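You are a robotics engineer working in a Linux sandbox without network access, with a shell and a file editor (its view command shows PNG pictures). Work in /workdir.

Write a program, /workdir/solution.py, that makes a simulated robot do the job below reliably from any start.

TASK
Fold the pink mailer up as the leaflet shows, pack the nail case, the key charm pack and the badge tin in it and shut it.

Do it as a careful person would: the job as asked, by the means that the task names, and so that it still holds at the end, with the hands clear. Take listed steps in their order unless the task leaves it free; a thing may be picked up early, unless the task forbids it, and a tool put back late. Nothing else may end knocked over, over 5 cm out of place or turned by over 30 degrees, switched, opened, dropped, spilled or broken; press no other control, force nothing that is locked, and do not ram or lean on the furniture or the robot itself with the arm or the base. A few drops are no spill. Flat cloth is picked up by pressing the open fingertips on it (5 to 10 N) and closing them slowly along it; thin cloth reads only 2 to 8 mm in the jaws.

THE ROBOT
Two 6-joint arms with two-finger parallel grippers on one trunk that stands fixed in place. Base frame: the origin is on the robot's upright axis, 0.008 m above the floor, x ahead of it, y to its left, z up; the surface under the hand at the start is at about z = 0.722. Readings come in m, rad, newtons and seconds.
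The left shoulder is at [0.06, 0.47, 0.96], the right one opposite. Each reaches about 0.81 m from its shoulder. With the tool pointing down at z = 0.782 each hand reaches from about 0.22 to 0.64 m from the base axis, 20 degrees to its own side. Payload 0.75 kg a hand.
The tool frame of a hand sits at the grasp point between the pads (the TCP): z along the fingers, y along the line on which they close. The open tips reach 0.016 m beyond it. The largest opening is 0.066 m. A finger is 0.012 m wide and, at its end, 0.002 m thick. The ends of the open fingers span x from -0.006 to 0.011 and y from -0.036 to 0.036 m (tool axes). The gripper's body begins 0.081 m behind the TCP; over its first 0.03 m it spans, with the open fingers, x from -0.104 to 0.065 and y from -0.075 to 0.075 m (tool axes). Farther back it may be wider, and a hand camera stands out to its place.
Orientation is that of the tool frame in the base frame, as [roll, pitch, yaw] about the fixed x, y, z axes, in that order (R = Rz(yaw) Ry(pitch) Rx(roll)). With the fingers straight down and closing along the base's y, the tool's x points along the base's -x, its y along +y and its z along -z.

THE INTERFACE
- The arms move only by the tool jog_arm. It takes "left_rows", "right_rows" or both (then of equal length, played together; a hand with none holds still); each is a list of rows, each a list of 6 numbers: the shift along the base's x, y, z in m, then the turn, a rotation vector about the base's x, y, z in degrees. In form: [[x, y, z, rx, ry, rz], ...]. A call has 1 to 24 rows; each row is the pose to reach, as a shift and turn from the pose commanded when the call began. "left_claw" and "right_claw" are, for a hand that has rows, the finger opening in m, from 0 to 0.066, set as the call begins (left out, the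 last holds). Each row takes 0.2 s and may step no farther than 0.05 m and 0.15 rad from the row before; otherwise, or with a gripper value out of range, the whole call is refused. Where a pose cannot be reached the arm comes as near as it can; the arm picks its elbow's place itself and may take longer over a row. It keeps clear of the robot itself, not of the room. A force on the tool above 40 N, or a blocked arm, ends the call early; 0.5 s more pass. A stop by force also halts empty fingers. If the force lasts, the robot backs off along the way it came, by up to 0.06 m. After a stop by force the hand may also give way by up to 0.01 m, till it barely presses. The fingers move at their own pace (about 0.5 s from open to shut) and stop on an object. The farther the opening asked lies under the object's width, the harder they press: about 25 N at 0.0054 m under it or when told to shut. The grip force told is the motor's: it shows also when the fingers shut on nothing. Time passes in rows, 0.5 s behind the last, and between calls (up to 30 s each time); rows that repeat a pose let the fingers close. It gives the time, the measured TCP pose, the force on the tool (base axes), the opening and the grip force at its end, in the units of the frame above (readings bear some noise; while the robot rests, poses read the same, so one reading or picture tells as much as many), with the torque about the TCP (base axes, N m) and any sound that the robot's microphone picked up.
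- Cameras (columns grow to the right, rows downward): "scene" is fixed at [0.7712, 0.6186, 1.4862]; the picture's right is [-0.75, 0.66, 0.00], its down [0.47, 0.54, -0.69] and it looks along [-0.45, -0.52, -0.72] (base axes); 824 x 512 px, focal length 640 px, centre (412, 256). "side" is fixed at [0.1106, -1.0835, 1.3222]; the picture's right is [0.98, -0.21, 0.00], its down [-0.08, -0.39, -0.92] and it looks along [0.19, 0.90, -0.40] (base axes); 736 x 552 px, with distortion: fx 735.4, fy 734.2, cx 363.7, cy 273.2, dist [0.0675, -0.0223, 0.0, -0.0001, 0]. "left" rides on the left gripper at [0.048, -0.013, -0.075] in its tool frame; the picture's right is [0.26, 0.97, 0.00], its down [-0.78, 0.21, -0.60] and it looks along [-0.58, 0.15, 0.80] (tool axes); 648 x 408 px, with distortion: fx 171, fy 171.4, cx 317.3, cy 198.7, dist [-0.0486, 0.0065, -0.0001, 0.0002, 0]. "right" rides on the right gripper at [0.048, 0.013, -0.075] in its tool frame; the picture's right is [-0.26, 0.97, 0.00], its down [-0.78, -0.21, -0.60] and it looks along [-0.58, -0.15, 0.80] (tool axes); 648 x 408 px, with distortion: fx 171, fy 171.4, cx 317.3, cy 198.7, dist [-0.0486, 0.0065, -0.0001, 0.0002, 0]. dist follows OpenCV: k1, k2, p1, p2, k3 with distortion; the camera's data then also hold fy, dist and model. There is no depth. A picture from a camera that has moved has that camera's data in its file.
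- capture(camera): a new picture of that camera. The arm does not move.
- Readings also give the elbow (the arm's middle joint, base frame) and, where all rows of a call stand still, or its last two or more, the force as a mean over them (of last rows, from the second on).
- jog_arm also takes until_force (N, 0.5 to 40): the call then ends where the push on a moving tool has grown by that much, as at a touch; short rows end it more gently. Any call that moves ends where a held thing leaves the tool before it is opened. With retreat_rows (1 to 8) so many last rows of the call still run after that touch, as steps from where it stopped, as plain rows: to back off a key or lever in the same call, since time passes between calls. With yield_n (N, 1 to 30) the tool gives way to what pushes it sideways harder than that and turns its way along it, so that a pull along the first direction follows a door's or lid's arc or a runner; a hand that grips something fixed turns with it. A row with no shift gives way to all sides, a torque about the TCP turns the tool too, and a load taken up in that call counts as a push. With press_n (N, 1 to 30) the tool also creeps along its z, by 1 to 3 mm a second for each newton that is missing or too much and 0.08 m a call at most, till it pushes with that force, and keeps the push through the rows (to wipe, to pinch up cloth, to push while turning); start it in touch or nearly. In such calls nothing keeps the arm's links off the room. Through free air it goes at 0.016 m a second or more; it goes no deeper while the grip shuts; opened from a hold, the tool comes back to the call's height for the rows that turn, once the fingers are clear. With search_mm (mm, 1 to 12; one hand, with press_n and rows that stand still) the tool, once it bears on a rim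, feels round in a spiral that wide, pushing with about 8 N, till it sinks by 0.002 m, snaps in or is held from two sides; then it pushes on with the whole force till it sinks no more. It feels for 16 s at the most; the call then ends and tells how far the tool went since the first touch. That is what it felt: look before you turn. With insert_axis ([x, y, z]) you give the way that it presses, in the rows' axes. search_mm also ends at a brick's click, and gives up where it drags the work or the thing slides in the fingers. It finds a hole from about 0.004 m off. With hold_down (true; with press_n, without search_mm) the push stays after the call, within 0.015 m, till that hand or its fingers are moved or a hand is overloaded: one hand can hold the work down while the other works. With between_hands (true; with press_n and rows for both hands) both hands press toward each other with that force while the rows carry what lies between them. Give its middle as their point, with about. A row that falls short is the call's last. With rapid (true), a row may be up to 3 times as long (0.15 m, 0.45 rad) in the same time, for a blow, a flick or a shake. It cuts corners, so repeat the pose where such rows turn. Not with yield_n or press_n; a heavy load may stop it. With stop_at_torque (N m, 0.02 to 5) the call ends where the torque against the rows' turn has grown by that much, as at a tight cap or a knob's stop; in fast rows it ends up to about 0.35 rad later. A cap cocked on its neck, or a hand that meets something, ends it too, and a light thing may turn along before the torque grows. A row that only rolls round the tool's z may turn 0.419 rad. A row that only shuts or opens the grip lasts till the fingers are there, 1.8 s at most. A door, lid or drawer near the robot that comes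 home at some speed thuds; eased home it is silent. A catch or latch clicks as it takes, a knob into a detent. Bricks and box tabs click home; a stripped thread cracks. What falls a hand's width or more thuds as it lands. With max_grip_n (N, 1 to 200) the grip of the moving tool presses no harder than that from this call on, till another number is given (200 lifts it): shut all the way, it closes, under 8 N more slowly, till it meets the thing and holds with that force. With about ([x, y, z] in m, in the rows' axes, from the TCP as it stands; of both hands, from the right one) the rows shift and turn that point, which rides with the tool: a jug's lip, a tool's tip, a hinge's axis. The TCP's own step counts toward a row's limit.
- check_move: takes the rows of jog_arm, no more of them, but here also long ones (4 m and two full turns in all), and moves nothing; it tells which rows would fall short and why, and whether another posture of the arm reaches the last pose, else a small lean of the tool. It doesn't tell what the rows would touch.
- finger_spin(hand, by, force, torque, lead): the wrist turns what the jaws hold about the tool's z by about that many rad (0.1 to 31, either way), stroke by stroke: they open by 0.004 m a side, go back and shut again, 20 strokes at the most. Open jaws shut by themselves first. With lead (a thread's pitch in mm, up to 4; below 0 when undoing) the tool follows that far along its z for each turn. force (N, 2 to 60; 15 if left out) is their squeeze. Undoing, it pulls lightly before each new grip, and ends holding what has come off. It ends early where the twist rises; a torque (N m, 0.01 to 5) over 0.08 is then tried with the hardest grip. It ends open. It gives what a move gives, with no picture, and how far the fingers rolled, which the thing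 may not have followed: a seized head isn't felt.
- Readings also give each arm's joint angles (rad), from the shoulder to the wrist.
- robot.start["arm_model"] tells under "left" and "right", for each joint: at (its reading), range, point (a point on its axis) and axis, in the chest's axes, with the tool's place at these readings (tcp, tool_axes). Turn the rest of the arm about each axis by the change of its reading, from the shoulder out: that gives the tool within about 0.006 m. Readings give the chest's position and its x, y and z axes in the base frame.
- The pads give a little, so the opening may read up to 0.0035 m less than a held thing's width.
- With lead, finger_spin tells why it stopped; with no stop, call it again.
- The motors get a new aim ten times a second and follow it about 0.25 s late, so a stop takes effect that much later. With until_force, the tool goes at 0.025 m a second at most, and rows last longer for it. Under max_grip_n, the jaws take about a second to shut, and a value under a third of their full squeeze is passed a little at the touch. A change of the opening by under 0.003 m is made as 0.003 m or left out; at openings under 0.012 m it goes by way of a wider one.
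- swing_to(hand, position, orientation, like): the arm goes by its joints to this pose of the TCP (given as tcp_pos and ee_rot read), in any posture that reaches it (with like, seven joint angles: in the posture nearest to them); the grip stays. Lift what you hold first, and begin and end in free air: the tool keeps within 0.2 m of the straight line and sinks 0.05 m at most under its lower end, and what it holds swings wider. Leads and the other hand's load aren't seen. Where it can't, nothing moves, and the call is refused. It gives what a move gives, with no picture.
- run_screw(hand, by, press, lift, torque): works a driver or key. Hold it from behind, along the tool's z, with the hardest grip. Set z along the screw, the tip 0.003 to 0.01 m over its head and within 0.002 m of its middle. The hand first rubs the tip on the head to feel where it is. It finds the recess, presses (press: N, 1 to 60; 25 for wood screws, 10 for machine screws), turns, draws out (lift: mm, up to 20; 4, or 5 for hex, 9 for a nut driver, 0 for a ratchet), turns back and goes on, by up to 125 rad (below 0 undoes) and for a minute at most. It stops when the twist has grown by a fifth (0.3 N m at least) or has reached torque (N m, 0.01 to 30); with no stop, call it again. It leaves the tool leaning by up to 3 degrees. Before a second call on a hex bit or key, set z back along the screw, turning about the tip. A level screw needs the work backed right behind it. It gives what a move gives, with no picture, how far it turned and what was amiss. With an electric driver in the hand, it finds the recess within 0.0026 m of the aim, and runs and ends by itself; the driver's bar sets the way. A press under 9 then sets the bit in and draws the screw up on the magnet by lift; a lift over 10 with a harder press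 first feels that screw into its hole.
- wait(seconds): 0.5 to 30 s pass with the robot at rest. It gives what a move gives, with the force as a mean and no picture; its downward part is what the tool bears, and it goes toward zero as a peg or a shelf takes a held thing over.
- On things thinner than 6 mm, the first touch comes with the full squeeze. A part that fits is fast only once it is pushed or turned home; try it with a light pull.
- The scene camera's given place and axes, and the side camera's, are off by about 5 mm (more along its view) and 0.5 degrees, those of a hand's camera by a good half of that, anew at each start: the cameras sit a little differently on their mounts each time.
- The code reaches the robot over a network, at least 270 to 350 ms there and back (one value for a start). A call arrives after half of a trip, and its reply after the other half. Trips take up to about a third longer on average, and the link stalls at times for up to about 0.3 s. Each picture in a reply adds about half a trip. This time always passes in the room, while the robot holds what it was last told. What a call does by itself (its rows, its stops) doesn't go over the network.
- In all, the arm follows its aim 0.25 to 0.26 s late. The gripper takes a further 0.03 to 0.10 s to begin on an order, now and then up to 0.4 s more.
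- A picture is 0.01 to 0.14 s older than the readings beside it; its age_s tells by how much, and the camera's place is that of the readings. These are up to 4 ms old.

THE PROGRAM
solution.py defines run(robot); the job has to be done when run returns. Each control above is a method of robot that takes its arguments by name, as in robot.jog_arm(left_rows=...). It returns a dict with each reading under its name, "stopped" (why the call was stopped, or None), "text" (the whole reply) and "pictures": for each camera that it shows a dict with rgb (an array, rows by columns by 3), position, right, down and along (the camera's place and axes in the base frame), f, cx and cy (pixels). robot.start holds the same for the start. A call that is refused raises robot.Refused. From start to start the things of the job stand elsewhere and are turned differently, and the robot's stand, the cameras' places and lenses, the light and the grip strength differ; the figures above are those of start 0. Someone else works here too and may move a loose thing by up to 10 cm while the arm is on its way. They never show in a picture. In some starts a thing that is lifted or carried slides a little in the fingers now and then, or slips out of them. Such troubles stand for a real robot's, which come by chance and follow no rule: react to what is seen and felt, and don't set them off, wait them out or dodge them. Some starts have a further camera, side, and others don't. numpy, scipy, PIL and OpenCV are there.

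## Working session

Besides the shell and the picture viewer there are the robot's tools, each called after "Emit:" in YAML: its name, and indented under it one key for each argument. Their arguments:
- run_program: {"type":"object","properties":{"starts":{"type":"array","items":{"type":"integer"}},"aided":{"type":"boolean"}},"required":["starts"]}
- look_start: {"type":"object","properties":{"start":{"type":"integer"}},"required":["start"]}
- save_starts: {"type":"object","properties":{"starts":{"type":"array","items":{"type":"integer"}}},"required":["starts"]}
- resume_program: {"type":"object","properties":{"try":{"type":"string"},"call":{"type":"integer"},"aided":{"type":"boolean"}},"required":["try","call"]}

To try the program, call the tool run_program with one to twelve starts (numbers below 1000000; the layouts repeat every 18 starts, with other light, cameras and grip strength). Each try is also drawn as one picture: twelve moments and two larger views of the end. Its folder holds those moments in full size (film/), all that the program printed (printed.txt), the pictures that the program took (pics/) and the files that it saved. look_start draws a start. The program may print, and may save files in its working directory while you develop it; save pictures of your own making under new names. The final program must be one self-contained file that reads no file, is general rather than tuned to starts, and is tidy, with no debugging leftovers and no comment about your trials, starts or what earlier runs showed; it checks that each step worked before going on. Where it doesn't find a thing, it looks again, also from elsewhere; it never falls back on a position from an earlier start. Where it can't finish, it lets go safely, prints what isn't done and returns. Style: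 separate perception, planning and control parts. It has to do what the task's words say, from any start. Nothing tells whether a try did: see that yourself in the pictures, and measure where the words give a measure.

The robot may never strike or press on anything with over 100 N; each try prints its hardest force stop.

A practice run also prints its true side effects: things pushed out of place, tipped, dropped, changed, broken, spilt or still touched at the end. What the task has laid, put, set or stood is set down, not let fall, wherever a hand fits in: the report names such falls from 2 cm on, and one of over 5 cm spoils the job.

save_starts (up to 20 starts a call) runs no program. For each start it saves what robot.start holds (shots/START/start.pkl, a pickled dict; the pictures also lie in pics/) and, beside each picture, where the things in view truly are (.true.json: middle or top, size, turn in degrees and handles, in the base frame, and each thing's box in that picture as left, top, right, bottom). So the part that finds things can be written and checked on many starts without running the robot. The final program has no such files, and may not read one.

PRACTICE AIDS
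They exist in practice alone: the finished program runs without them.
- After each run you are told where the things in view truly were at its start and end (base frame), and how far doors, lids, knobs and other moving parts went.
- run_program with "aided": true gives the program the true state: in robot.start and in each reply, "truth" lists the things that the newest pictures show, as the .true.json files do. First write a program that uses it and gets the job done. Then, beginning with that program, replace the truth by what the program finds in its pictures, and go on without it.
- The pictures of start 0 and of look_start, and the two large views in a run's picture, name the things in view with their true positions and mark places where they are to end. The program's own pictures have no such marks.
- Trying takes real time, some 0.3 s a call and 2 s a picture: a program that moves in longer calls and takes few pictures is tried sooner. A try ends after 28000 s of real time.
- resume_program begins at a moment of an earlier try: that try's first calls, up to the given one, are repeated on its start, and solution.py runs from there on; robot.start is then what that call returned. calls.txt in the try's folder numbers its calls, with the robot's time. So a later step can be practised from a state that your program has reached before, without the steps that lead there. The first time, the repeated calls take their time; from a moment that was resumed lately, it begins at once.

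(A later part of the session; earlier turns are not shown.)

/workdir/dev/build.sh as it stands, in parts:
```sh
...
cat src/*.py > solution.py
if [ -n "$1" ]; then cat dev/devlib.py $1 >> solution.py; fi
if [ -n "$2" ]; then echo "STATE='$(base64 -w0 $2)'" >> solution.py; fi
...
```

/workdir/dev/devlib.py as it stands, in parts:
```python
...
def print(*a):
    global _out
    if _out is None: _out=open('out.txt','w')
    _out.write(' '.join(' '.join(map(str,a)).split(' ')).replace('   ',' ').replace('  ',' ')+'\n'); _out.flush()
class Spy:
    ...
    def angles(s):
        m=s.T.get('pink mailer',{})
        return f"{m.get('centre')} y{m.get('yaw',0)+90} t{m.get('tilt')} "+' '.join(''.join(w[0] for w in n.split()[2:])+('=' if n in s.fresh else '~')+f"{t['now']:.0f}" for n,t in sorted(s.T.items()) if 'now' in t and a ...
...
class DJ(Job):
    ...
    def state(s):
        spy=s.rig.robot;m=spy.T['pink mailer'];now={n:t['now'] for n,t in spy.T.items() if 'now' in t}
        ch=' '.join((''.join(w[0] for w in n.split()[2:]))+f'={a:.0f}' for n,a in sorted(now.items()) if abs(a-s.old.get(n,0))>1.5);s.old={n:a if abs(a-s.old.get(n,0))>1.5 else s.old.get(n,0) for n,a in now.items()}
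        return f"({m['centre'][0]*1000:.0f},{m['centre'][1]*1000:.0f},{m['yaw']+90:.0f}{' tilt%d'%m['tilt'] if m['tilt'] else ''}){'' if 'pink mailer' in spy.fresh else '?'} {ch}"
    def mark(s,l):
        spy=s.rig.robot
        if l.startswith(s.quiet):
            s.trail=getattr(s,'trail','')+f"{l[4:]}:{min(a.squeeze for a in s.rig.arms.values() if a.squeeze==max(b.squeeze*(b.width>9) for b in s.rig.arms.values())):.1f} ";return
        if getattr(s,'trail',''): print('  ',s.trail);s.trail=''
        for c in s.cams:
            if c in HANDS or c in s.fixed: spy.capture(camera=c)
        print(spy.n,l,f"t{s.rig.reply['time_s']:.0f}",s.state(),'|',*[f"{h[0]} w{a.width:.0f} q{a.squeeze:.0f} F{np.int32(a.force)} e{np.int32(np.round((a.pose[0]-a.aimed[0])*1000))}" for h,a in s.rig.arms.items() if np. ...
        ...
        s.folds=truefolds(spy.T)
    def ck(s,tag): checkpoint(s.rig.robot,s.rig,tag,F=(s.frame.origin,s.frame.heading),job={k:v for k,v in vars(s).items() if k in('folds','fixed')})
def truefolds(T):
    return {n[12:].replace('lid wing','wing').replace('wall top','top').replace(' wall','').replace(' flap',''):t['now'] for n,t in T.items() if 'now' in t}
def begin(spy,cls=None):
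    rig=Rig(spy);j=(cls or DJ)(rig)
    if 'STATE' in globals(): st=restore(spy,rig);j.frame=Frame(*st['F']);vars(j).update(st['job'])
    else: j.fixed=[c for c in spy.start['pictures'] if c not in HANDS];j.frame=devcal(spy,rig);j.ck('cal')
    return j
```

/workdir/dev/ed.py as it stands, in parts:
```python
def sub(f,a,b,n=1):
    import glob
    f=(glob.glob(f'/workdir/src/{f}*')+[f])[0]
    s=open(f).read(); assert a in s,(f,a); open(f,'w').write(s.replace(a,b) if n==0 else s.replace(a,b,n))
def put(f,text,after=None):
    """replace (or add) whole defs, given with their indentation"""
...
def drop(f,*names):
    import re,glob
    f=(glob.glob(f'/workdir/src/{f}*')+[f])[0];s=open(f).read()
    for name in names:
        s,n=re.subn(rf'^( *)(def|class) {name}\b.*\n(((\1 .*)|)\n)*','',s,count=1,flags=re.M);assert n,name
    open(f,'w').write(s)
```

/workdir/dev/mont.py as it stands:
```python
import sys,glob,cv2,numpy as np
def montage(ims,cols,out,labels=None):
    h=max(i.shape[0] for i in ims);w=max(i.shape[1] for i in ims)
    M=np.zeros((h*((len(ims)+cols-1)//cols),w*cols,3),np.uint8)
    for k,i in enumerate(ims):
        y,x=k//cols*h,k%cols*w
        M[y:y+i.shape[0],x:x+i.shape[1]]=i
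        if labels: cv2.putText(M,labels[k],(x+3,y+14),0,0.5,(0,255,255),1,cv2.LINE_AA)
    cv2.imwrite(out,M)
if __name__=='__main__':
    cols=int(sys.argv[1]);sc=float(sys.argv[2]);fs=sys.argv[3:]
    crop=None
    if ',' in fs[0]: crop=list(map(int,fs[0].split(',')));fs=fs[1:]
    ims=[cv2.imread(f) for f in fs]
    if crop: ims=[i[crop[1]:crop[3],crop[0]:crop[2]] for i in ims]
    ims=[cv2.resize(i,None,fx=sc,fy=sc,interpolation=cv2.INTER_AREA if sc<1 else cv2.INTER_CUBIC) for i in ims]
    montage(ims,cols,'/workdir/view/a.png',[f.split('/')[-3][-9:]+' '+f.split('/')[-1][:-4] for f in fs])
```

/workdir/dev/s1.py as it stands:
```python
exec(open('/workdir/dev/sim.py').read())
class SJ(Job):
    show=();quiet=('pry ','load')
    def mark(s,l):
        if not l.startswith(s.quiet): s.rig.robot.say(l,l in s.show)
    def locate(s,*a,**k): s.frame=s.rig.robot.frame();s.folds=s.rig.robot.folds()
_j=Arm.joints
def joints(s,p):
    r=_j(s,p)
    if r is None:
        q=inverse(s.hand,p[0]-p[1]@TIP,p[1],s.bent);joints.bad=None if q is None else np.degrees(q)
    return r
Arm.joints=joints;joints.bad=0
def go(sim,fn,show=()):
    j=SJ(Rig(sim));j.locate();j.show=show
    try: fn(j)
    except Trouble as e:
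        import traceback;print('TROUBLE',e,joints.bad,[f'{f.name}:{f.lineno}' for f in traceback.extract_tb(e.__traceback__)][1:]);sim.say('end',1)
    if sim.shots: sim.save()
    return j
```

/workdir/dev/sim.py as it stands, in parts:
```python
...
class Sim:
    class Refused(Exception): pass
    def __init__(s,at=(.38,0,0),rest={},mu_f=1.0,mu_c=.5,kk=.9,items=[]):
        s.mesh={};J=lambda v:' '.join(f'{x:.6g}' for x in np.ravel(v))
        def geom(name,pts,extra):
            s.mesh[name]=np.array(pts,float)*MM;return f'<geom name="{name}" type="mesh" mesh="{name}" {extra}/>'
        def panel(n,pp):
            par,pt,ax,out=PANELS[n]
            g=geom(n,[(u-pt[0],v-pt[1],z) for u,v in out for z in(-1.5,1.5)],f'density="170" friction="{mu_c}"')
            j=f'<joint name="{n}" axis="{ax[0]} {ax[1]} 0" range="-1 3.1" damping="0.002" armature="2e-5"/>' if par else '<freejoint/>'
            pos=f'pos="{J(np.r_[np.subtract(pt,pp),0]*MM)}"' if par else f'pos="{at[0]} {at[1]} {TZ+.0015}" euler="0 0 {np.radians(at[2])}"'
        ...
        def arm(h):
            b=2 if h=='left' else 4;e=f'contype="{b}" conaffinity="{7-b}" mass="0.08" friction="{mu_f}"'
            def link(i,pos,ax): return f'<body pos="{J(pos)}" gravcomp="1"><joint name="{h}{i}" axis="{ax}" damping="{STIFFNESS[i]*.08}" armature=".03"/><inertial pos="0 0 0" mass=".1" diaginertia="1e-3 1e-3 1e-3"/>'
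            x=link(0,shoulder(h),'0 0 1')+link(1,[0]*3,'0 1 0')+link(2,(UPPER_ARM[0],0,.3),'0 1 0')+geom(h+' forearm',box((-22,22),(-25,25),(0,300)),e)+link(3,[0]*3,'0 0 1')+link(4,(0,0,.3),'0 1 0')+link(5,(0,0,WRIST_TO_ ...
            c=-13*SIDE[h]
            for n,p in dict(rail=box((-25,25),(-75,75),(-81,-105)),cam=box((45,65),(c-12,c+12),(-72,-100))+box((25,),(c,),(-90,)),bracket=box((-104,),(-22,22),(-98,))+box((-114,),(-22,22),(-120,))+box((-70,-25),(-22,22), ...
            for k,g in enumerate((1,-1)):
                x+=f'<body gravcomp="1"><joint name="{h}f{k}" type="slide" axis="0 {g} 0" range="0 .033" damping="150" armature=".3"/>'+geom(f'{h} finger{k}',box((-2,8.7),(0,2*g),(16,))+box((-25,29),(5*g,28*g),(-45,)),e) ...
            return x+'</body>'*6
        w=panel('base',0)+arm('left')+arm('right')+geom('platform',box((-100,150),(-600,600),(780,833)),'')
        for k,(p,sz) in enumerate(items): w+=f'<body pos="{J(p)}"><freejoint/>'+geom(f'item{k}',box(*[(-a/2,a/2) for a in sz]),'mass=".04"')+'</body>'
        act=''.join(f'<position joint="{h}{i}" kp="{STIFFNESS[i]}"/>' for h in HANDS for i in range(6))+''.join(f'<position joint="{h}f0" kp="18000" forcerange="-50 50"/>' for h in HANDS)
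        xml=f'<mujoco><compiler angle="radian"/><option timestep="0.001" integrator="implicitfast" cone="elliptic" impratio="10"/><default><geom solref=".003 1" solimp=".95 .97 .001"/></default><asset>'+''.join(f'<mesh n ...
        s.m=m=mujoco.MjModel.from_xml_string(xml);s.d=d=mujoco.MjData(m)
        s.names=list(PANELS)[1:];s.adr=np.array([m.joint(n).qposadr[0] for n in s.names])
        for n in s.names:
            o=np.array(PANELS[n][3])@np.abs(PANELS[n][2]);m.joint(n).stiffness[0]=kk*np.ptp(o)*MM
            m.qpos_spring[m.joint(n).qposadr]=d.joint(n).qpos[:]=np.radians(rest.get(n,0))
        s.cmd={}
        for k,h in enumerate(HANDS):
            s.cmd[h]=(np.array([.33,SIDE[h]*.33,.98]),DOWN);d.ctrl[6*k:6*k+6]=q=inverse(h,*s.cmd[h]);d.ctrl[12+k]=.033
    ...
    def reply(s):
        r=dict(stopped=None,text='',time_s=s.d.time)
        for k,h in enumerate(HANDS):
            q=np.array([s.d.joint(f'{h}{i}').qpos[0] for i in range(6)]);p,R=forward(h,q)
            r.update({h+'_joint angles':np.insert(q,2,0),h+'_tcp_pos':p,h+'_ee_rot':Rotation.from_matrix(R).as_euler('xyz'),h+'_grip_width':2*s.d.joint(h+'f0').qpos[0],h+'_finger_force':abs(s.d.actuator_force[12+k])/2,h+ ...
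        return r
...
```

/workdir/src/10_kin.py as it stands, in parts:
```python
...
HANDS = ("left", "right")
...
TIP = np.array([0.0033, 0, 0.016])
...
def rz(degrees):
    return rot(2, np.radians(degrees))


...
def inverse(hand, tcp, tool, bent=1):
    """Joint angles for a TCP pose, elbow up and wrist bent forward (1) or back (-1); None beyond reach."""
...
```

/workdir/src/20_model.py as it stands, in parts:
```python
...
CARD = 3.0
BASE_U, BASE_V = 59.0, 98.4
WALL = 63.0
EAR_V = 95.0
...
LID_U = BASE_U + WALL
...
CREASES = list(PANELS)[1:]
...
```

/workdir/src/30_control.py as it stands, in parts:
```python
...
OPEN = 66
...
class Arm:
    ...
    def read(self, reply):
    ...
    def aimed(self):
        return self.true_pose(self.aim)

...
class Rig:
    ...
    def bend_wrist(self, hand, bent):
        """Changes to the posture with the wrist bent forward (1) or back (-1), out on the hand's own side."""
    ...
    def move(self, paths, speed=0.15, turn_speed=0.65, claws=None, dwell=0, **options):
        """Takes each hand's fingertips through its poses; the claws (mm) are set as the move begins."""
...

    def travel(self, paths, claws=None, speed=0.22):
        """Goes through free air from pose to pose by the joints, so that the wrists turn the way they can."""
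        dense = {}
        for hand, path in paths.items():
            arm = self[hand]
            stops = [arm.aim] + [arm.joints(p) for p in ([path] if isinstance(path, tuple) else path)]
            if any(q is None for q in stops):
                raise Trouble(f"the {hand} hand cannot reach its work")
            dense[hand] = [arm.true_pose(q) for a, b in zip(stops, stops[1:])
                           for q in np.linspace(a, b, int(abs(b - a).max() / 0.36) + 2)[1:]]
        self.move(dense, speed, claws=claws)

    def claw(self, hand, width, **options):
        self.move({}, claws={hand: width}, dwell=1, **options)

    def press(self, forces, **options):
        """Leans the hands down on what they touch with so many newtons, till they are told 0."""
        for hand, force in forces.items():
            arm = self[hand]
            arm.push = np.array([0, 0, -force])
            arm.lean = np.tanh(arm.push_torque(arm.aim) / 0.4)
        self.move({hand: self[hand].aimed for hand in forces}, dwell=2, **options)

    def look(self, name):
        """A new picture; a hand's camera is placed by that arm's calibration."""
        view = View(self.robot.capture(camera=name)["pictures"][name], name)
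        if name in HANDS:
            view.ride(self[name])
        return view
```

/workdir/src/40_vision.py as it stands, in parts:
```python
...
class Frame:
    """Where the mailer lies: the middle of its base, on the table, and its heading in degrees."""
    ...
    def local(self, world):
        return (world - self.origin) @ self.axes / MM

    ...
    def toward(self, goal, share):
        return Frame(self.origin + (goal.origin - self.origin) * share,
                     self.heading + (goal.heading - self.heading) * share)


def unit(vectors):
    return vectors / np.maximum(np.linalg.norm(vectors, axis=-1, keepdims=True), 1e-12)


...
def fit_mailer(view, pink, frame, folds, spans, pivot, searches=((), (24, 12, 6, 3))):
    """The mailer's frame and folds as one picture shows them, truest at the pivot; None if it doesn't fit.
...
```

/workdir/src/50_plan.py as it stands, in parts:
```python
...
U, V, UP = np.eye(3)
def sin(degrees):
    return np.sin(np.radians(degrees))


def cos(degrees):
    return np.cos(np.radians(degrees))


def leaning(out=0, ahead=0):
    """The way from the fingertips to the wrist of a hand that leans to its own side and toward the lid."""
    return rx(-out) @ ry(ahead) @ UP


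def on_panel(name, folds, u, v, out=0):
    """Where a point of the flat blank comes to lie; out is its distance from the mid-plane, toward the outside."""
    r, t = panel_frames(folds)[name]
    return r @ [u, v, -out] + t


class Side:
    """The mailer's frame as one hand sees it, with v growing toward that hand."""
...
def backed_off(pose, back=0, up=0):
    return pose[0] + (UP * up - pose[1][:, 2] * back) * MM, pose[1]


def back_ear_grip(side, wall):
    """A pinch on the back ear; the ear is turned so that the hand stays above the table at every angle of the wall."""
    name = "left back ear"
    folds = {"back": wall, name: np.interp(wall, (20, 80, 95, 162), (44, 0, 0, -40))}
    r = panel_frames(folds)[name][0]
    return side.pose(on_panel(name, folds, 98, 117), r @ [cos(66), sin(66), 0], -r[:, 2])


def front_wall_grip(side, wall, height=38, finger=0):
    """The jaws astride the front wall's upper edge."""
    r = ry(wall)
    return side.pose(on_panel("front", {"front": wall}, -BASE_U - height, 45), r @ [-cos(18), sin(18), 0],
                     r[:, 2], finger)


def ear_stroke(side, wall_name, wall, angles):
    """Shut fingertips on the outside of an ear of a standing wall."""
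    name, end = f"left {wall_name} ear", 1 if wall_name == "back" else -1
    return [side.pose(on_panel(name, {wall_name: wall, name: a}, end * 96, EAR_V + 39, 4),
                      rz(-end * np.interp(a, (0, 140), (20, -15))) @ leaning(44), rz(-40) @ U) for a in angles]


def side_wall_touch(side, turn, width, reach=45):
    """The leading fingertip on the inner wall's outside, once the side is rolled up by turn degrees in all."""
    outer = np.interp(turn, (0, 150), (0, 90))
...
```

```bash
cd /workdir
cat > src/60_job.py <<'E'
# ----------------------------------------------------------------------------
# The job, step by step
# ----------------------------------------------------------------------------

OTHER = {"left": "right", "right": "left"}


class Job:

    def __init__(self, rig):
        self.rig = rig
        self.frame = None
        self.folds = dict.fromkeys(CREASES, 0.0)
        self.pink = {}
        self.holds = {}

    def side(self, hand):
        return Side(self.frame, hand)

    def mark(self, label):
        pass

    def rest_pose(self, hand):
        return self.side(hand).pose((-20, 240, 190), leaning(32), U)

    def survey(self, hand, spans=None):
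        """Looks from the hand's own side where the mailer is and how its flaps stand."""
        rig = self.rig
        rig.travel({hand: self.rest_pose(hand)}, {hand: OPEN}, dwell=1)
        support, agreement, frame, folds = fit_mailer(rig.look(hand), self.pink[hand], self.frame, self.folds,
                                                      spans or {}, self.frame.origin)
        self.frame, self.folds = Frame(np.r_[frame.origin[:2], self.frame.origin[2]], frame.heading), folds
        return support, agreement

    def trim(self, hand):
        """Corrects the mailer's place for a hand that is close to its work."""
        tips = self.rig[hand].pose[0]
        support, agreement, frame, _ = fit_mailer(self.rig.look(hand), self.pink[hand], self.frame, self.folds, {},
                                                  tips, [()])
        self.frame = frame
        return support, agreement

    def approach(self, hand, pose, claw, back=0, up=0):
        """Comes from the hand's own side to a pose that lies back and up from the given one."""
        near = backed_off(pose, back, up)
        rest = self.rest_pose(hand)[0]
        over = (np.r_[near[0][:2], max(near[0][2], self.frame.origin[2] + 0.1)], pose[1])
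        self.rig.travel({hand: [(rest, pose[1]), over, near]}, {hand: claw}, dwell=1)

    def leave(self, hand, back=0, up=0, claw=None):
        """Lets go and goes back to the hand's own side."""
        arm = self.rig[hand]
        if arm.push.any():
            self.rig.press({hand: 0})
        if claw is not None:
            self.rig.claw(hand, claw)
        near = backed_off(arm.aimed, back, up)
        over = (np.r_[near[0][:2], max(near[0][2], self.frame.origin[2] + 0.1)], near[1])
        self.rig.move({hand: [near, over, (self.rest_pose(hand)[0], near[1])]})

    def hold_down(self, hand, u, v, lean=30, width=OPEN):
        """Sets both fingertips on the flat card and keeps pressing."""
        pose = self.side(hand).pose((u, v, CARD - 0.5 + 5 * sin(lean)), leaning(lean), U)
        self.approach(hand, pose, width, back=50)
        self.rig.move({hand: backed_off(pose, up=6)})
        self.rig.move({hand: pose}, 0.02)
        self.rig.press({hand: 18})

    def pry(self, hand, edge, outward, length, angle, jaw, back, keep=False):
        """Lifts a flat flap by a fingertip that is set on the table and pushed against its cut edge."""
        rig, arm = self.rig, self.rig[hand]
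        crease = np.r_[edge, 0] - outward * length
        corner = 5 * abs(np.cross(jaw, UP) @ back)

        def touch(radius, turn, width=30):
            place = crease + radius * (outward * cos(turn) + UP * sin(turn)) + UP * corner
            return self.side(hand).pose(place, back, jaw, (jaw @ outward) * width / 2)

        self.approach(hand, touch(length + 3, 0, 54), 54, up=18)
        self.trim(hand)
        rig.move({hand: backed_off(touch(length + 3, 0, 54), up=5)}, 0.05)
        rig.move({hand: backed_off(touch(length + 3, 0, 54), up=-1)}, 0.02)
        rig.press({hand: 3})
        for width in (42, 30):
            rig.claw(hand, width)
            self.mark("load")
        arm.push = np.zeros(3)
        radius = length - 10
        for rise in (0, 2.5, 5.5, 9, 14, 21, 30, 40, 52, 64, 76, 88, 100):
            turn = min(np.degrees(rise / length), angle)
            rig.move({hand: touch(radius, turn)}, 0.02)
            self.mark(f"pry {turn:.0f} {radius - length:.0f}")
            radius = max(length - 20, radius - np.clip(2.4 - arm.squeeze, -2, 2) * (0.6 if rise < 5 else 1.5))
            if turn == angle:
                break
        if not keep:
            rig.move({hand: touch(length + 12, turn * 0.85)}, 0.05)
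            rig.move({hand: touch(length + 16, turn * 0.45)}, 0.1)

    def slide(self, goal, hands=HANDS):
        """Takes the mailer along to a new place with the hands that hold it."""
        steps = int(abs(goal.heading - self.frame.heading) / 6) + 1
        frames = [self.frame.toward(goal, (k + 1) / steps) for k in range(steps)]
        self.rig.move({h: [f.pose(self.frame.local(self.rig[h].aimed[0]), self.frame.axes.T @ self.rig[h].aimed[1])
                           for f in frames] for h in hands}, 0.05, 0.3)
        self.frame = goal

    def raise_back_wall(self, goal):
        rig = self.rig
        self.hold_down("right", 0, 60)
        self.pry("left", (76, 149.5), V, 54.5, 76, V, leaning(12))
        self.leave("left", up=30)
        self.mark("ear pried")
        self.survey("left", {"left back ear": (0, 60)})
        rig.bend_wrist("left", -1)
        grip = back_ear_grip(self.side("left"), 0)
        near = backed_off(grip, 45, -4)
        rig.travel({"left": [backed_off(near, 40, 50), near]}, {"left": 30})
        rig.move({"left": grip}, 0.06)
        rig.claw("left", 0)
        self.mark("ear gripped")

        def turn(*angles, **options):
            rig.move({"left": [back_ear_grip(self.side("left"), a) for a in np.linspace(*angles, 9)[1:]]},
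                     turn_speed=0.4, **options)
            self.mark(f"back {angles[1]}")

        turn(0, 65)
        rig.press({"right": 5})
        self.slide(goal)
        self.mark("slid")
        self.leave("right", back=70)
        self.hold_down("right", 5, 178)
        turn(65, 110)
        turn(110, 164, dwell=5)
        turn(164, 83)
        rig.claw("left", 30)
        rig.move({"left": backed_off(rig["left"].aimed, 90, 20)})
        rig.bend_wrist("left", 1)
        self.leave("right", back=50)
        self.mark("back done")
        self.survey("left", {"back": (0, 110), "left back ear": (-30, 40), "right back ear": (-30, 10)})

    def raise_front_wall(self):
        rig = self.rig
        self.hold_down("right", -12, 10, lean=30, width=36)
        self.pry("left", (-LID_U, 45), -U, WALL, 80, U, leaning(18, -12), keep=True)
        self.mark("front pried")
        side = self.holds["left"] = self.side("left")
        rig.move({"left": front_wall_grip(side, 80, finger=2 - rig["left"].width / 2)}, 0.03)
        rig.move({"left": front_wall_grip(side, 80)}, 0.04, claws={"left": 0}, dwell=2)
        rig.press({"left": 8})
        self.mark("front held")
        self.leave("right", back=70)
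        self.survey("right", {"front": (0, 100)})

    def fold_ears(self, hand):
        for wall in ("front", "back"):
            path = ear_stroke(self.side(hand), wall, self.folds[wall], np.arange(-40, 141, 20))
            self.approach(hand, path[0], 0, back=45)
            self.rig.move({hand: path}, 0.08)
            self.mark(wall + " ear pushed")
            self.rig.move({hand: path[-2:-4:-1] + [backed_off(path[-4], 60)]})
            self.mark(wall + " ear")
        self.survey(hand, {f"{hand} {wall} ear": (0, 90) for wall in ("front", "back")})

    def roll_side(self, hand):
        rig, other = self.rig, OTHER[hand]
        self.pry(hand, (0, 229), V, 85, 55, -V, leaning(12))
        self.mark("side pried")
        side = self.side(hand)
        first = side_wall_touch(side, 10, 0, 52)
        rig.move({hand: [backed_off(first, 50, -10), backed_off(first, 25, -15)]}, claws={hand: 0})
        rig.move({hand: [side_wall_touch(side, a, 0, 52 - a / 20) for a in range(10, 81, 10)]}, 0.08)
        self.mark("side 80")
        rig.claw(hand, OPEN)
        rig.move({hand: [side_wall_touch(side, a, OPEN) for a in range(110, 151, 10)]}, 0.06)
        self.mark("side 150")
        if other in self.holds:
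            rig.move({other: [front_wall_grip(self.holds[other], a) for a in (85, 90)]}, 0.03)
        rig.move({hand: [side_wall_touch(side, a, OPEN) for a in range(160, 201, 10)]}, 0.06)
        self.mark("side 200")
        for turn, width in ((210, 52), (225, 44), (238, 36), (250, 27), (260, 18)):
            rig.move({hand: side_wall_touch(side, turn, width)}, 0.04, claws={hand: width})
            self.mark(f"side {turn}")
        rig.move({hand: side_wall_touch(side, 270, 11)}, 0.04, claws={hand: 0}, dwell=2)
        self.mark("side shut")


E
cat > /tmp/e.py <<'E'
exec(open('/workdir/dev/ed.py').read())
sub('30','def travel(self, paths, claws=None, speed=0.22):','def travel(self, paths, claws=None, speed=0.22, **options):')
sub('30','self.move(dense, speed, claws=claws)','self.move(dense, speed, claws=claws, **options)')
put('50','''
def ear_stroke(side, wall_name, wall, angles):
    """Shut fingertips on the outside of an ear of a standing wall; at the back the hand ducks under the wing."""
    name, end = f"left {wall_name} ear", 1 if wall_name == "back" else -1
    leans = [leaning(np.interp(a, (25, 90), (50, 25)), np.interp(a, (25, 100), (5, -16))) if end > 0
             else leaning(20, 0) for a in angles]
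    return [side.pose(on_panel(name, {wall_name: wall, name: a}, end * 98, EAR_V + 39, 5), lean, -V)
            for a, lean in zip(angles, leans)]
''')
sub('dev/s1.py',"    def locate(s,*a,**k): s.frame=s.rig.robot.frame();s.folds=s.rig.robot.folds()\n","""    def locate(s,*a,**k): s.frame=s.rig.robot.frame();s.folds=s.rig.robot.folds()
    trim=locate
    def survey(s,hand,*a,**k): s.rig.travel({hand:s.rest_pose(hand)},{hand:OPEN});s.locate()
""")
sub('dev/sim.py','impratio="10"/>','impratio="10"><flag multiccd="enable"/></option>')
sub('dev/sim.py','''mass="0.08" friction="{mu_f}"''','''mass="0.08" condim="4" friction="{mu_f} .01"''')
sub('dev/sim.py','mu_f=1.0','mu_f=1.3')
sub('dev/sim.py','abs(s.d.actuator_force[12+k])/2','abs(s.d.actuator_force[12+k])/2.2')
E
python3 /tmp/e.py; cat > /tmp/t.py <<'E'
exec(open('/workdir/dev/s1.py').read())
def f(j):
    j.raise_front_wall()
    j.fold_ears('right'); j.roll_side('right')
go(Sim((.40,0,0),{'back':80}),f,('back ear pushed','side 80','side 200','side shut'))
E
time python3 /tmp/t.py
```

```text
front pried t34 (403,-1,-0) tilt0 front=75 back=78 | base/Rf0:8 base/Rf1:6 table/Lf1:10 front/Lf1:8
front held t38 (403,-1,-1) tilt0 | base/Rf0:8 base/Rf1:5 front/Lf1:29 front/Rroot0:6 front/Lf0:30
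front ear pushed t52 (401,6,1) tilt0 rfe=134 | base/Rf0:6 base/Rf1:4 front/Lf0:30 front/Lf1:25 Rfront ear/Rf1:2
front ear t53 (401,6,1) tilt0 rfe=70 | front/Lf0:15 front/Lf1:15 Rfront ear/Rf1:2
TROUBLE the right hand cannot reach [ 0.4 -0.1  0.8] [ 38.1  34.9 100.7  42.5  23.8 177.4] ['f:4', 'fold_ears:967', 'move:384', 'sample:367']
end t66 (399,7,1) tilt0 | front/Lf0:15 front/Lf1:17
real	0m12.047s
user	0m12.136s
sys	0m0.068s
```

```bash
cd /workdir && cat > /tmp/e.py <<'E'
exec(open('/workdir/dev/ed.py').read())
put('50','''
def ear_stroke(side, wall_name, wall, angles):
    """Shut fingertips on the outside of an ear of a standing wall; at the back the hand ducks under the wing."""
    name = f"left {wall_name} ear"
    if wall_name == "front":
        return [side.pose(on_panel(name, {"front": wall, name: a}, -98, EAR_V + 37, 5), leaning(18), unit(U - 2 * V))
                for a in angles]
    return [side.pose(on_panel(name, {"back": wall, name: a}, 100, EAR_V + 35, 4),
                      leaning(np.interp(a, (40, 130), (50, 62)), np.interp(a, (0, 140), (14, -14))), U) for a in angles]
''')
sub('60','self.hold_down("right", -12, 10, lean=30, width=36)','self.hold_down("right", -10, 10, lean=30, width=30)')
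E
python3 /tmp/e.py; time python3 /tmp/t.py
```

```text
front pried t34 (403,-1,-0) tilt0 front=75 back=78 | base/Rf0:8 base/Rf1:5 table/Lf1:10 front/Lf1:8
front held t38 (403,-1,-1) tilt0 | base/Rf0:13 base/Rf1:8 front/Lf1:28 front/Lf0:30
front ear pushed t51 (401,6,1) tilt0 rfe=134 | base/Rf0:6 base/Rf1:3 front/Lf0:31 front/Lf1:25 Rfront ear/Rf1:2
front ear t53 (401,6,1) tilt0 rfe=70 | front/Lf0:15 front/Lf1:15 Rfront ear/Rf1:2
back ear pushed t60 (402,10,2) tilt0 rbe=134 | front/Lf0:27 front/Lf1:23 Rback ear/Rf0:2 Rback ear/Rf1:3
back ear t62 (399,7,1) tilt0 rbe=71 | front/Lf0:24 front/Lf1:24 Rback ear/Rf1:3 Rback ear/Rf0:1
side pried t88 (397,13,1) tilt0 ro=28 rt=-2 ri=-11 | front/Lf0:17 front/Lf1:20 table/Rf0:12 Rinner/Rf0:5 Rinner/Rf1:2
TROUBLE the right hand cannot reach [ 0.4 -0.2  0.8] [  28.1   26.3  113.6   30.5   33.8 -178.3] ['f:4', 'roll_side:980', 'move:384', 'sample:367']
end t88 (397,13,1) tilt0 |
real	0m15.364s
user	0m15.473s
sys	0m0.052s
```

View /workdir/view/a.png

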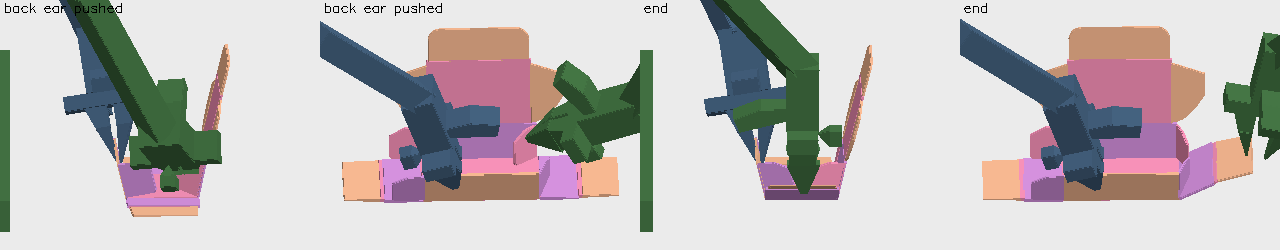

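```bash
cd /workdir && cat > /tmp/e.py <<'E'
exec(open('/workdir/dev/ed.py').read())
put('50','''
def side_wall_touch(side, outer, roll, width):
    """The leading fingertip on the inner wall's outside; roll is the angle between the outer and the inner wall."""
    folds = {"left outer": outer, "left top": roll / 2, "left inner": roll / 2}
    lean = np.interp(outer + roll, (45, 120, 180, 240), (46, 24, 12, 0))
    jaw = rz(np.interp(lean, (15, 46), (0, 28))) @ -V
    return side.pose(on_panel("left inner", folds, -4, 213, 2), leaning(lean, -5), jaw, width / 2)
''')
put('60','''
    def roll_side(self, hand):
        rig, other = self.rig, OTHER[hand]
        self.pry(hand, (0, 229), V, 229 - BASE_V, 70, -V, leaning(12), load=None)
        self.mark("side pried")
        side = self.side(hand)

        def roll(width, *states, **options):
            rig.move({hand: [side_wall_touch(side, *state, width) for state in states]}, 0.06, **options)
            self.mark(f"side {states[-1]}")

        first = side_wall_touch(side, 15, 0, 0)
        rig.move({hand: [backed_off(first, 70, -20), backed_off(first, 40, -30)]}, claws={hand: 0})
        roll(0, (15, 0), (30, 0), (45, 0))
        rig.claw(hand, OPEN)
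        roll(OPEN, (62, 10), (75, 22), (85, 40), (90, 60))
        if other in self.holds:
            rig.move({other: [front_wall_grip(self.holds[other], a) for a in (85, 90)]}, 0.03)
        roll(OPEN, (90, 75), (90, 90), (90, 110))
        for angle, width in ((120, 52), (135, 44), (148, 36), (160, 27), (170, 18)):
            roll(width, (90, angle), claws={hand: width})
        roll(11, (90, 180), claws={hand: 0}, dwell=2)
''')
sub('60','back, keep=False):','back, keep=False, load=2.4):')
sub('60','''76, 88, 100):''','''76, 90, 105, 120, 140, 160, 180):''')
sub('60','''            radius = max(length - 20, radius - np.clip(2.4 - arm.squeeze, -2, 2) * (0.6 if rise < 5 else 1.5))
''','''            if load:
                radius = max(length - 20, radius - np.clip(load - arm.squeeze, -2, 2) * (0.6 if rise < 5 else 1.5))
''')
s=open('dev/devlib.py').read();a=s.index("    def locate(s");b=s.index("    def ck(s")
s=s[:a]+'''    def seen(s,tag,r):
        spy=s.rig.robot;T=truefolds(spy.fresh);F=spy.frame();return f"{spy.n} {tag} {r and np.round(r,2).tolist()} d{(s.frame.origin-F.origin)*1000} {s.frame.heading-F.heading:.1f} "+' '.join(f"{''.join(w[0] for w in n.split())}:{s.folds[n]:.0f}/{a:.0f}" for n,a in T.items() if abs(s.folds[n]-a)>4)
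    def survey(s,*a,**k):
        r=Job.survey(s,*a,**k);print(s.seen('survey',r),s.state());return r
    def trim(s,*a,**k):
        r=Job.trim(s,*a,**k);print(s.seen('trim',r));return r
'''+s[b:]
s=s.replace("if k in('folds','fixed')","if k in('folds','fixed','pink','old')},holds={h:(a.frame.origin,a.frame.heading) for h,a in s.holds.items()")
s=s.replace("vars(j).update(st['job'])","vars(j).update(st['job']);j.holds={h:Side(Frame(*f),h) for h,f in st.get('holds',{}).items()}")
s=s.replace("    return j\n","    j.pink=j.pink or {h:np.array([.39,0]) for h in HANDS};j.folds={**dict.fromkeys(CREASES,0.),**j.folds}\n    return j\n")
s=s.replace("""s.trail=getattr(s,'trail','')+f"{l[4:]}:{min(a.squeeze for a in s.rig.arms.values() if a.squeeze==max(b.squeeze*(b.width>9) for b in s.rig.arms.values())):.1f} ";return""","""s.trail=getattr(s,'trail','')+f"{l[4:].replace(' ','')}:{max(b.squeeze*(20<b.width<50) for b in s.rig.arms.values()):.1f} ";return""")
open('dev/devlib.py','w').write(s)
E
python3 /tmp/e.py; sed -i "s/go(Sim.*/go(Sim((.40,0,0),{'back':80}),f,('side (45, 0)','side (90, 110)','side (90, 160)','side (90, 180)'))/" /tmp/t.py; python3 /tmp/t.py | tail -n +7
```

```text
side pried t95 (397,12,1) tilt0 ro=7 rt=7 ri=6 | front/Lf0:14 front/Lf1:18 table/Rf0:12 Rinner/Rf0:5 Rinner/Rf1:1
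TROUBLE the right hand cannot reach [ 0.4 -0.3  0.8] [  24.    23.   115.5   42.1   38.7 -175.3] ['f:4', 'roll_side:986', 'move:384', 'sample:367']
end t95 (397,12,1) tilt0 |
```

```bash
cd /workdir && cat > /tmp/e.py <<'E'
exec(open('/workdir/dev/ed.py').read())
sub('50','(15, 46), (0, 28)','(15, 46), (0, -25)')
sub('60','229 - BASE_V, 70,','229 - BASE_V, 52,')
sub('60','''(0.6 if rise < 5 else 1.5))
''','''(0.6 if rise < 5 else 1.5))
            else:
                radius = length - 10 - turn / 8
''')
E
python3 /tmp/e.py;  python3 /tmp/t.py | tail -n +7
```

```text
side pried t92 (397,12,1) tilt0 ro=17 rt=5 ri=4 | front/Lf0:19 front/Lf1:22 table/Rf0:12 Rinner/Rf0:5 Rinner/Rf1:1
TROUBLE the right hand cannot reach [ 0.4 -0.3  0.8] [  30.1   24.   112.4   23.3   35.8 -173.9] ['f:4', 'roll_side:988', 'move:384', 'sample:367']
end t92 (397,12,1) tilt0 |
```

View /workdir/view/a.png

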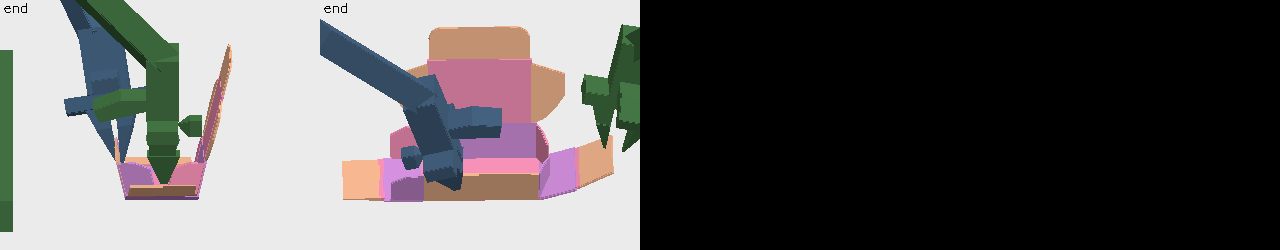

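```bash
cd /workdir && cat > /tmp/q.py <<'E'
exec(open('/workdir/dev/pre.py').read())
for x in (.40,.43):
 for v,z,lean in((229,0,12),(180,100,12),(260,30,46),(210,30,46),(180,80,46),(145,100,38),(115,105,30),(75,98,23),(55,68,12),(88,20,0)):
  o=[]
  for yaw,ahead in ((0,-5),(-20,-5),(-40,-5),(0,-15),(-20,-15)):
    p=Side(Frame((x,0,.725),0),'right').pose(np.array([0,v,z]),leaning(lean,ahead),rz(yaw)@-V,33*(lean<40 and v<170))
    q=np.degrees(inverse('right',p[0]-p[1]@TIP,p[1]));o.append(f'[{q[3]:.0f} {q[4]:.0f} {q[5]%360-360:.0f}]')
  print(x,v,z,lean,*o)
E
python3 /tmp/q.py
```

```text
0.4 229 0 12 [19 24 -165] [19 24 -186] [19 24 -206] [5 10 -152] [6 9 -171]
0.4 180 100 12 [10 41 -150] [10 41 -170] [10 41 -190] [-2 29 -138] [-2 29 -158]
0.4 260 30 46 [85 44 -249] [85 44 -275] [84 44 -296] [108 41 -278] [107 41 -301]
0.4 210 30 46 [90 41 -246] [90 41 -273] [90 41 -293] [115 38 -277] [115 38 -300]
0.4 180 80 46 [83 39 -232] [83 39 -258] [83 39 -279] [107 32 -262] [107 32 -284]
0.4 145 100 38 [68 33 -213] [65 34 -234] [63 35 -251] [91 22 -240] [86 23 -256]
0.4 115 105 30 [45 31 -184] [43 32 -205] [42 34 -223] [51 17 -193] [48 18 -211]
0.4 75 98 23 [25 34 -159] [24 36 -180] [24 37 -199] [14 21 -150] [14 22 -171]
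0.4 55 68 12 [7 42 -138] [7 44 -159] [7 46 -180] [-8 32 -125] [-7 33 -147]
0.4 88 20 0 [-5 47 -129] [-5 49 -150] [-5 51 -171] [-19 38 -115] [-18 39 -136]
0.43 229 0 12 [17 28 -166] [17 28 -186] [17 28 -206] [8 13 -156] [8 13 -176]
0.43 180 100 12 [10 44 -152] [10 44 -172] [10 44 -192] [-0 32 -143] [-0 32 -162]
0.43 260 30 46 [80 45 -243] [80 45 -269] [79 45 -290] [102 40 -272] [101 40 -295]
0.43 210 30 46 [84 42 -240] [84 42 -266] [84 42 -287] [108 37 -270] [108 37 -293]
0.43 180 80 46 [78 41 -226] [78 41 -253] [78 41 -274] [100 32 -255] [100 32 -278]
0.43 145 100 38 [63 35 -208] [61 37 -230] [58 38 -248] [82 24 -232] [77 25 -249]
0.43 115 105 30 [42 34 -182] [41 36 -203] [39 37 -222] [47 20 -191] [44 21 -209]
0.43 75 98 23 [24 37 -160] [24 39 -181] [23 41 -200] [15 24 -154] [15 26 -174]
0.43 55 68 12 [7 46 -141] [7 47 -162] [7 49 -182] [-6 34 -130] [-5 36 -151]
0.43 88 20 0 [-5 51 -132] [-4 52 -153] [-4 54 -174] [-17 40 -119] [-17 42 -140]
```

```bash
cd /workdir && cat > /tmp/e.py <<'E'
exec(open('/workdir/dev/ed.py').read())
put('50','''
def side_wall_folds(outer, roll):
    """roll is the angle from the outer wall to the inner one, over the strip between them."""
    return {"left outer": outer, "left top": roll / 2, "left inner": roll / 2}


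def side_wall_push(side, outer, roll):
    """Shut fingertips on the inner wall's outside."""
    lean = np.interp(outer + roll, (45, 200), (52, 22))
    return side.pose(on_panel("left inner", side_wall_folds(outer, roll), -14, 213, 5), leaning(lean), U)
''','ear_stroke')
put('50','''
def side_wall_pinch(side, outer, roll, width):
    """The leading fingertip on the inner wall's outside, the other one coming behind the outer wall."""
    lean = np.interp(outer + roll, (180, 230), (12, 0))
    return side.pose(on_panel("left inner", side_wall_folds(outer, roll), -4, 213, 2), leaning(lean, -5), -V, width / 2)
''','side_wall_push')
drop('50','side_wall_touch')
put('60','''
    def curl_side(self, hand):
        self.pry(hand, (0, 229), V, 229 - BASE_V, 52, V, leaning(12), load=None)
        self.mark("side pried")
        self.leave(hand, up=30)
        self.survey(hand, {hand + " outer": (0, 50), hand + " inner": (-20, 30)})
        states = (8, 0), (30, 0), (50, 5), (70, 22), (85, 45), (92, 70), (92, 95), (92, 120)
        path = [side_wall_push(self.side(hand), *state) for state in states]
        self.approach(hand, backed_off(path[0], 50, -26), 0)
        self.rig.move({hand: path}, 0.08, dwell=2)
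        self.mark("side pushed")
        self.rig.move({hand: [side_wall_push(self.side(hand), *state) for state in ((75, 95), (55, 70), (35, 45))]})
        self.leave(hand, back=50)
        self.survey(hand, {hand + " outer": (0, 70), hand + " inner": (-20, 60), hand + " top": (0, 40)})

    def lock_side(self, hand):
        rig, side, other = self.rig, self.side(hand), OTHER[hand]

        def roll(width, *states, **options):
            rig.move({hand: [side_wall_pinch(side, *state, width) for state in states]}, 0.06, **options)
            self.mark(f"side {states[-1]}")

        self.approach(hand, side_wall_pinch(side, 32, 50, OPEN), OPEN)
        if other in self.holds:
            rig.move({other: [front_wall_grip(self.holds[other], a) for a in (85, 90)]}, 0.03)
        roll(OPEN, (45, 57), (60, 68), (75, 80), (90, 92), (90, 110))
        for angle, width in ((120, 52), (135, 44), (148, 36), (160, 27), (170, 18)):
            roll(width, (90, angle), claws={hand: width})
        roll(11, (90, 180), claws={hand: 0}, dwell=2)
''','fold_ears')
drop('60','roll_side')
E
python3 /tmp/e.py; sed -i "s/j.roll_side('right')/j.curl_side('right');j.lock_side('right')/; s/side (45, 0)/side pushed/" /tmp/t.py;  python3 /tmp/t.py | tail -n +7
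```

```text
side pried t92 (397,12,1) tilt0 ro=17 rt=5 ri=4 | front/Lf0:23 front/Lf1:21 table/Rf1:10 Rinner/Rf1:4 Rinner/Rf0:2
side pushed t106 (397,13,1) tilt0 ro=26 rt=18 ri=15 | front/Lf0:14 front/Lf1:18 Rinner/Rf0:0 Rinner/Rf1:0
side (90, 110) t120 (405,20,3) tilt0 front=87 rfe=68 ro=15 | front/Lf0:26 front/Lf1:26 Lbracket/Rrail:18 Lbracket/Rroot1:1
side (90, 120) t121 (408,25,4) tilt0 | front/Lf0:27 front/Lf1:27 Lbracket/Rrail:20
side (90, 135) t122 (410,29,4) tilt0 ro=12 | front/Lf0:24 front/Lf1:28 Lbracket/Rrail:25
side (90, 148) t123 (410,29,4) tilt0 | front/Lf0:26 front/Lf1:27 Lbracket/Rrail:36
side (90, 160) t124 (399,10,1) tilt4 front=83 rfe=88 ro=26 | front/Lf0:21 front/Lf1:18 Lbracket/Rrail:23 Rfront ear/Rf0:2
side (90, 170) t124 (399,10,1) tilt4 rfe=90 | front/Lf0:14 front/Lf1:18 Rfront ear/Rf0:1
side (90, 180) t126 (399,11,1) tilt3 | front/Lf0:19 front/Lf1:19 Rfront ear/Rf0:26 Rfront ear/Rf1:28
```

View /workdir/view/a.png

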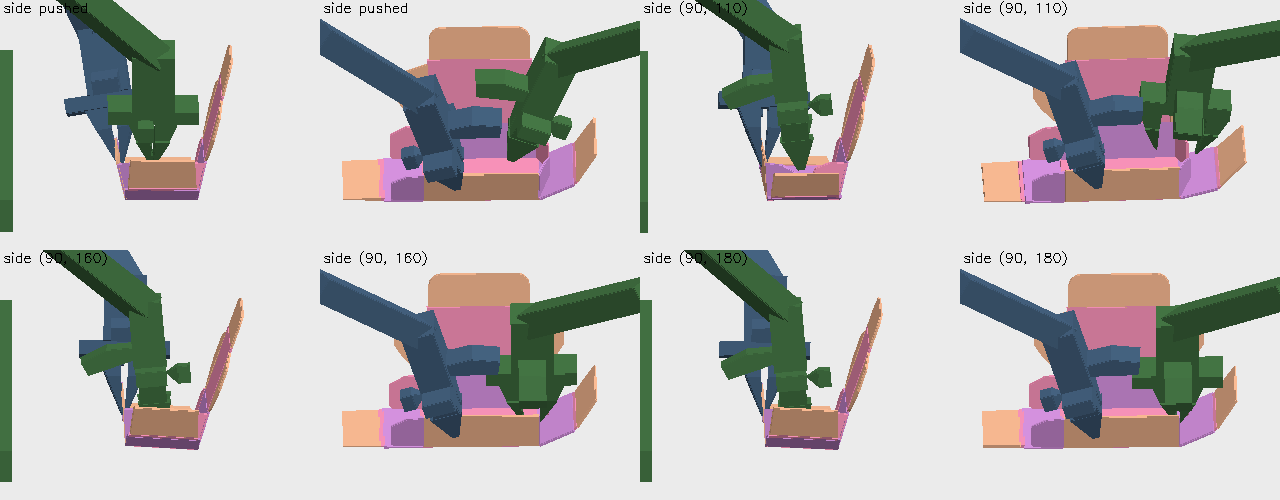

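```bash
cd /workdir && cat > /tmp/e.py <<'E'
exec(open('/workdir/dev/ed.py').read())
sub('60','states = (8, 0), (30, 0), (50, 5), (70, 22), (85, 45), (92, 70), (92, 95), (92, 120)','states = (8, 0), (25, 18), (45, 42), (65, 65), (82, 85), (92, 105), (92, 125)')
sub('50','-14, 213, 5)','-14, 208, 5)')
sub('50','-BASE_U - height, 45), r @ [-cos(18), sin(18), 0]','-BASE_U - height, 60), r @ [-cos(22), sin(22), 0]')
sub('60','(-LID_U, 45)','(-LID_U, 62)')
sub('60','"right", -10, 10, lean=30','"right", -10, -8, lean=30')
E
python3 /tmp/e.py; python3 /tmp/t.py
```

```text
front pried t34 (402,-1,-0) tilt0 front=75 back=77 | base/Rf0:8 base/Rf1:5 table/Lf1:10 front/Lf1:8
front held t38 (403,-1,-1) tilt0 | base/Rf0:7 base/Rf1:5 front/Lf1:28 front/Lf0:30
front ear pushed t51 (402,6,1) tilt0 rfe=134 | base/Rf0:6 base/Rf1:3 front/Lf0:29 front/Lf1:24 Rfront ear/Rf1:2
front ear t53 (401,6,2) tilt0 rfe=70 | front/Lf0:22 front/Lf1:15 Rfront ear/Rf1:2
back ear pushed t60 (402,10,2) tilt0 rbe=134 | front/Lf0:26 front/Lf1:23 Rback ear/Rf0:2 Rback ear/Rf1:3
back ear t63 (399,8,1) tilt0 rbe=71 | front/Lf0:25 front/Lf1:24 Rback ear/Rf1:3 Rback ear/Rf0:1
side pried t92 (397,12,1) tilt0 ro=17 rt=5 ri=4 | front/Lf0:14 front/Lf1:18 table/Rf1:10 Rinner/Rf1:5 Rinner/Rf0:1
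side pushed t105 (397,13,1) tilt0 rfe=88 rbe=88 ro=84 rt=53 ri=70 | front/Lf0:19 front/Lf1:18 Rinner/Rf1:1 Rinner/Rf0:1
side (90, 110) t119 (406,19,3) tilt0 front=87 rfe=82 rbe=72 ro=42 rt=68 ri=48 | front/Lf0:30 front/Lf1:21 Rinner/Rf0:18 Rinner/Rf1:1
side (90, 120) t120 (405,19,3) tilt0 rfe=85 rbe=107 ro=57 rt=74 ri=42 | front/Lf0:31 front/Lf1:26 Rinner/Rf0:22
side (90, 135) t121 (406,19,3) tilt0 back=81 rbe=120 ro=61 rt=77 ri=39 | front/Lf0:27 front/Lf1:22 Rinner/Rf0:27
side (90, 148) t122 (407,21,3) tilt0 back=83 rbe=121 | front/Lf0:30 front/Lf1:22 Rinner/Rf0:30
side (90, 160) t123 (408,22,3) tilt0 back=84 rbe=119 ro=63 rt=73 ri=44 | front/Lf0:29 front/Lf1:24 Rinner/Rf0:37
side (90, 170) t124 (407,22,3) tilt0 ro=65 rt=69 ri=48 | front/Lf0:30 front/Lf1:25 Rinner/Rf0:39
side (90, 180) t125 (403,18,2) tilt0 back=92 rbe=134 ro=73 | front/Lf0:29 front/Lf1:23 Rinner/Rf0:39 Rinner/Rf1:17
```

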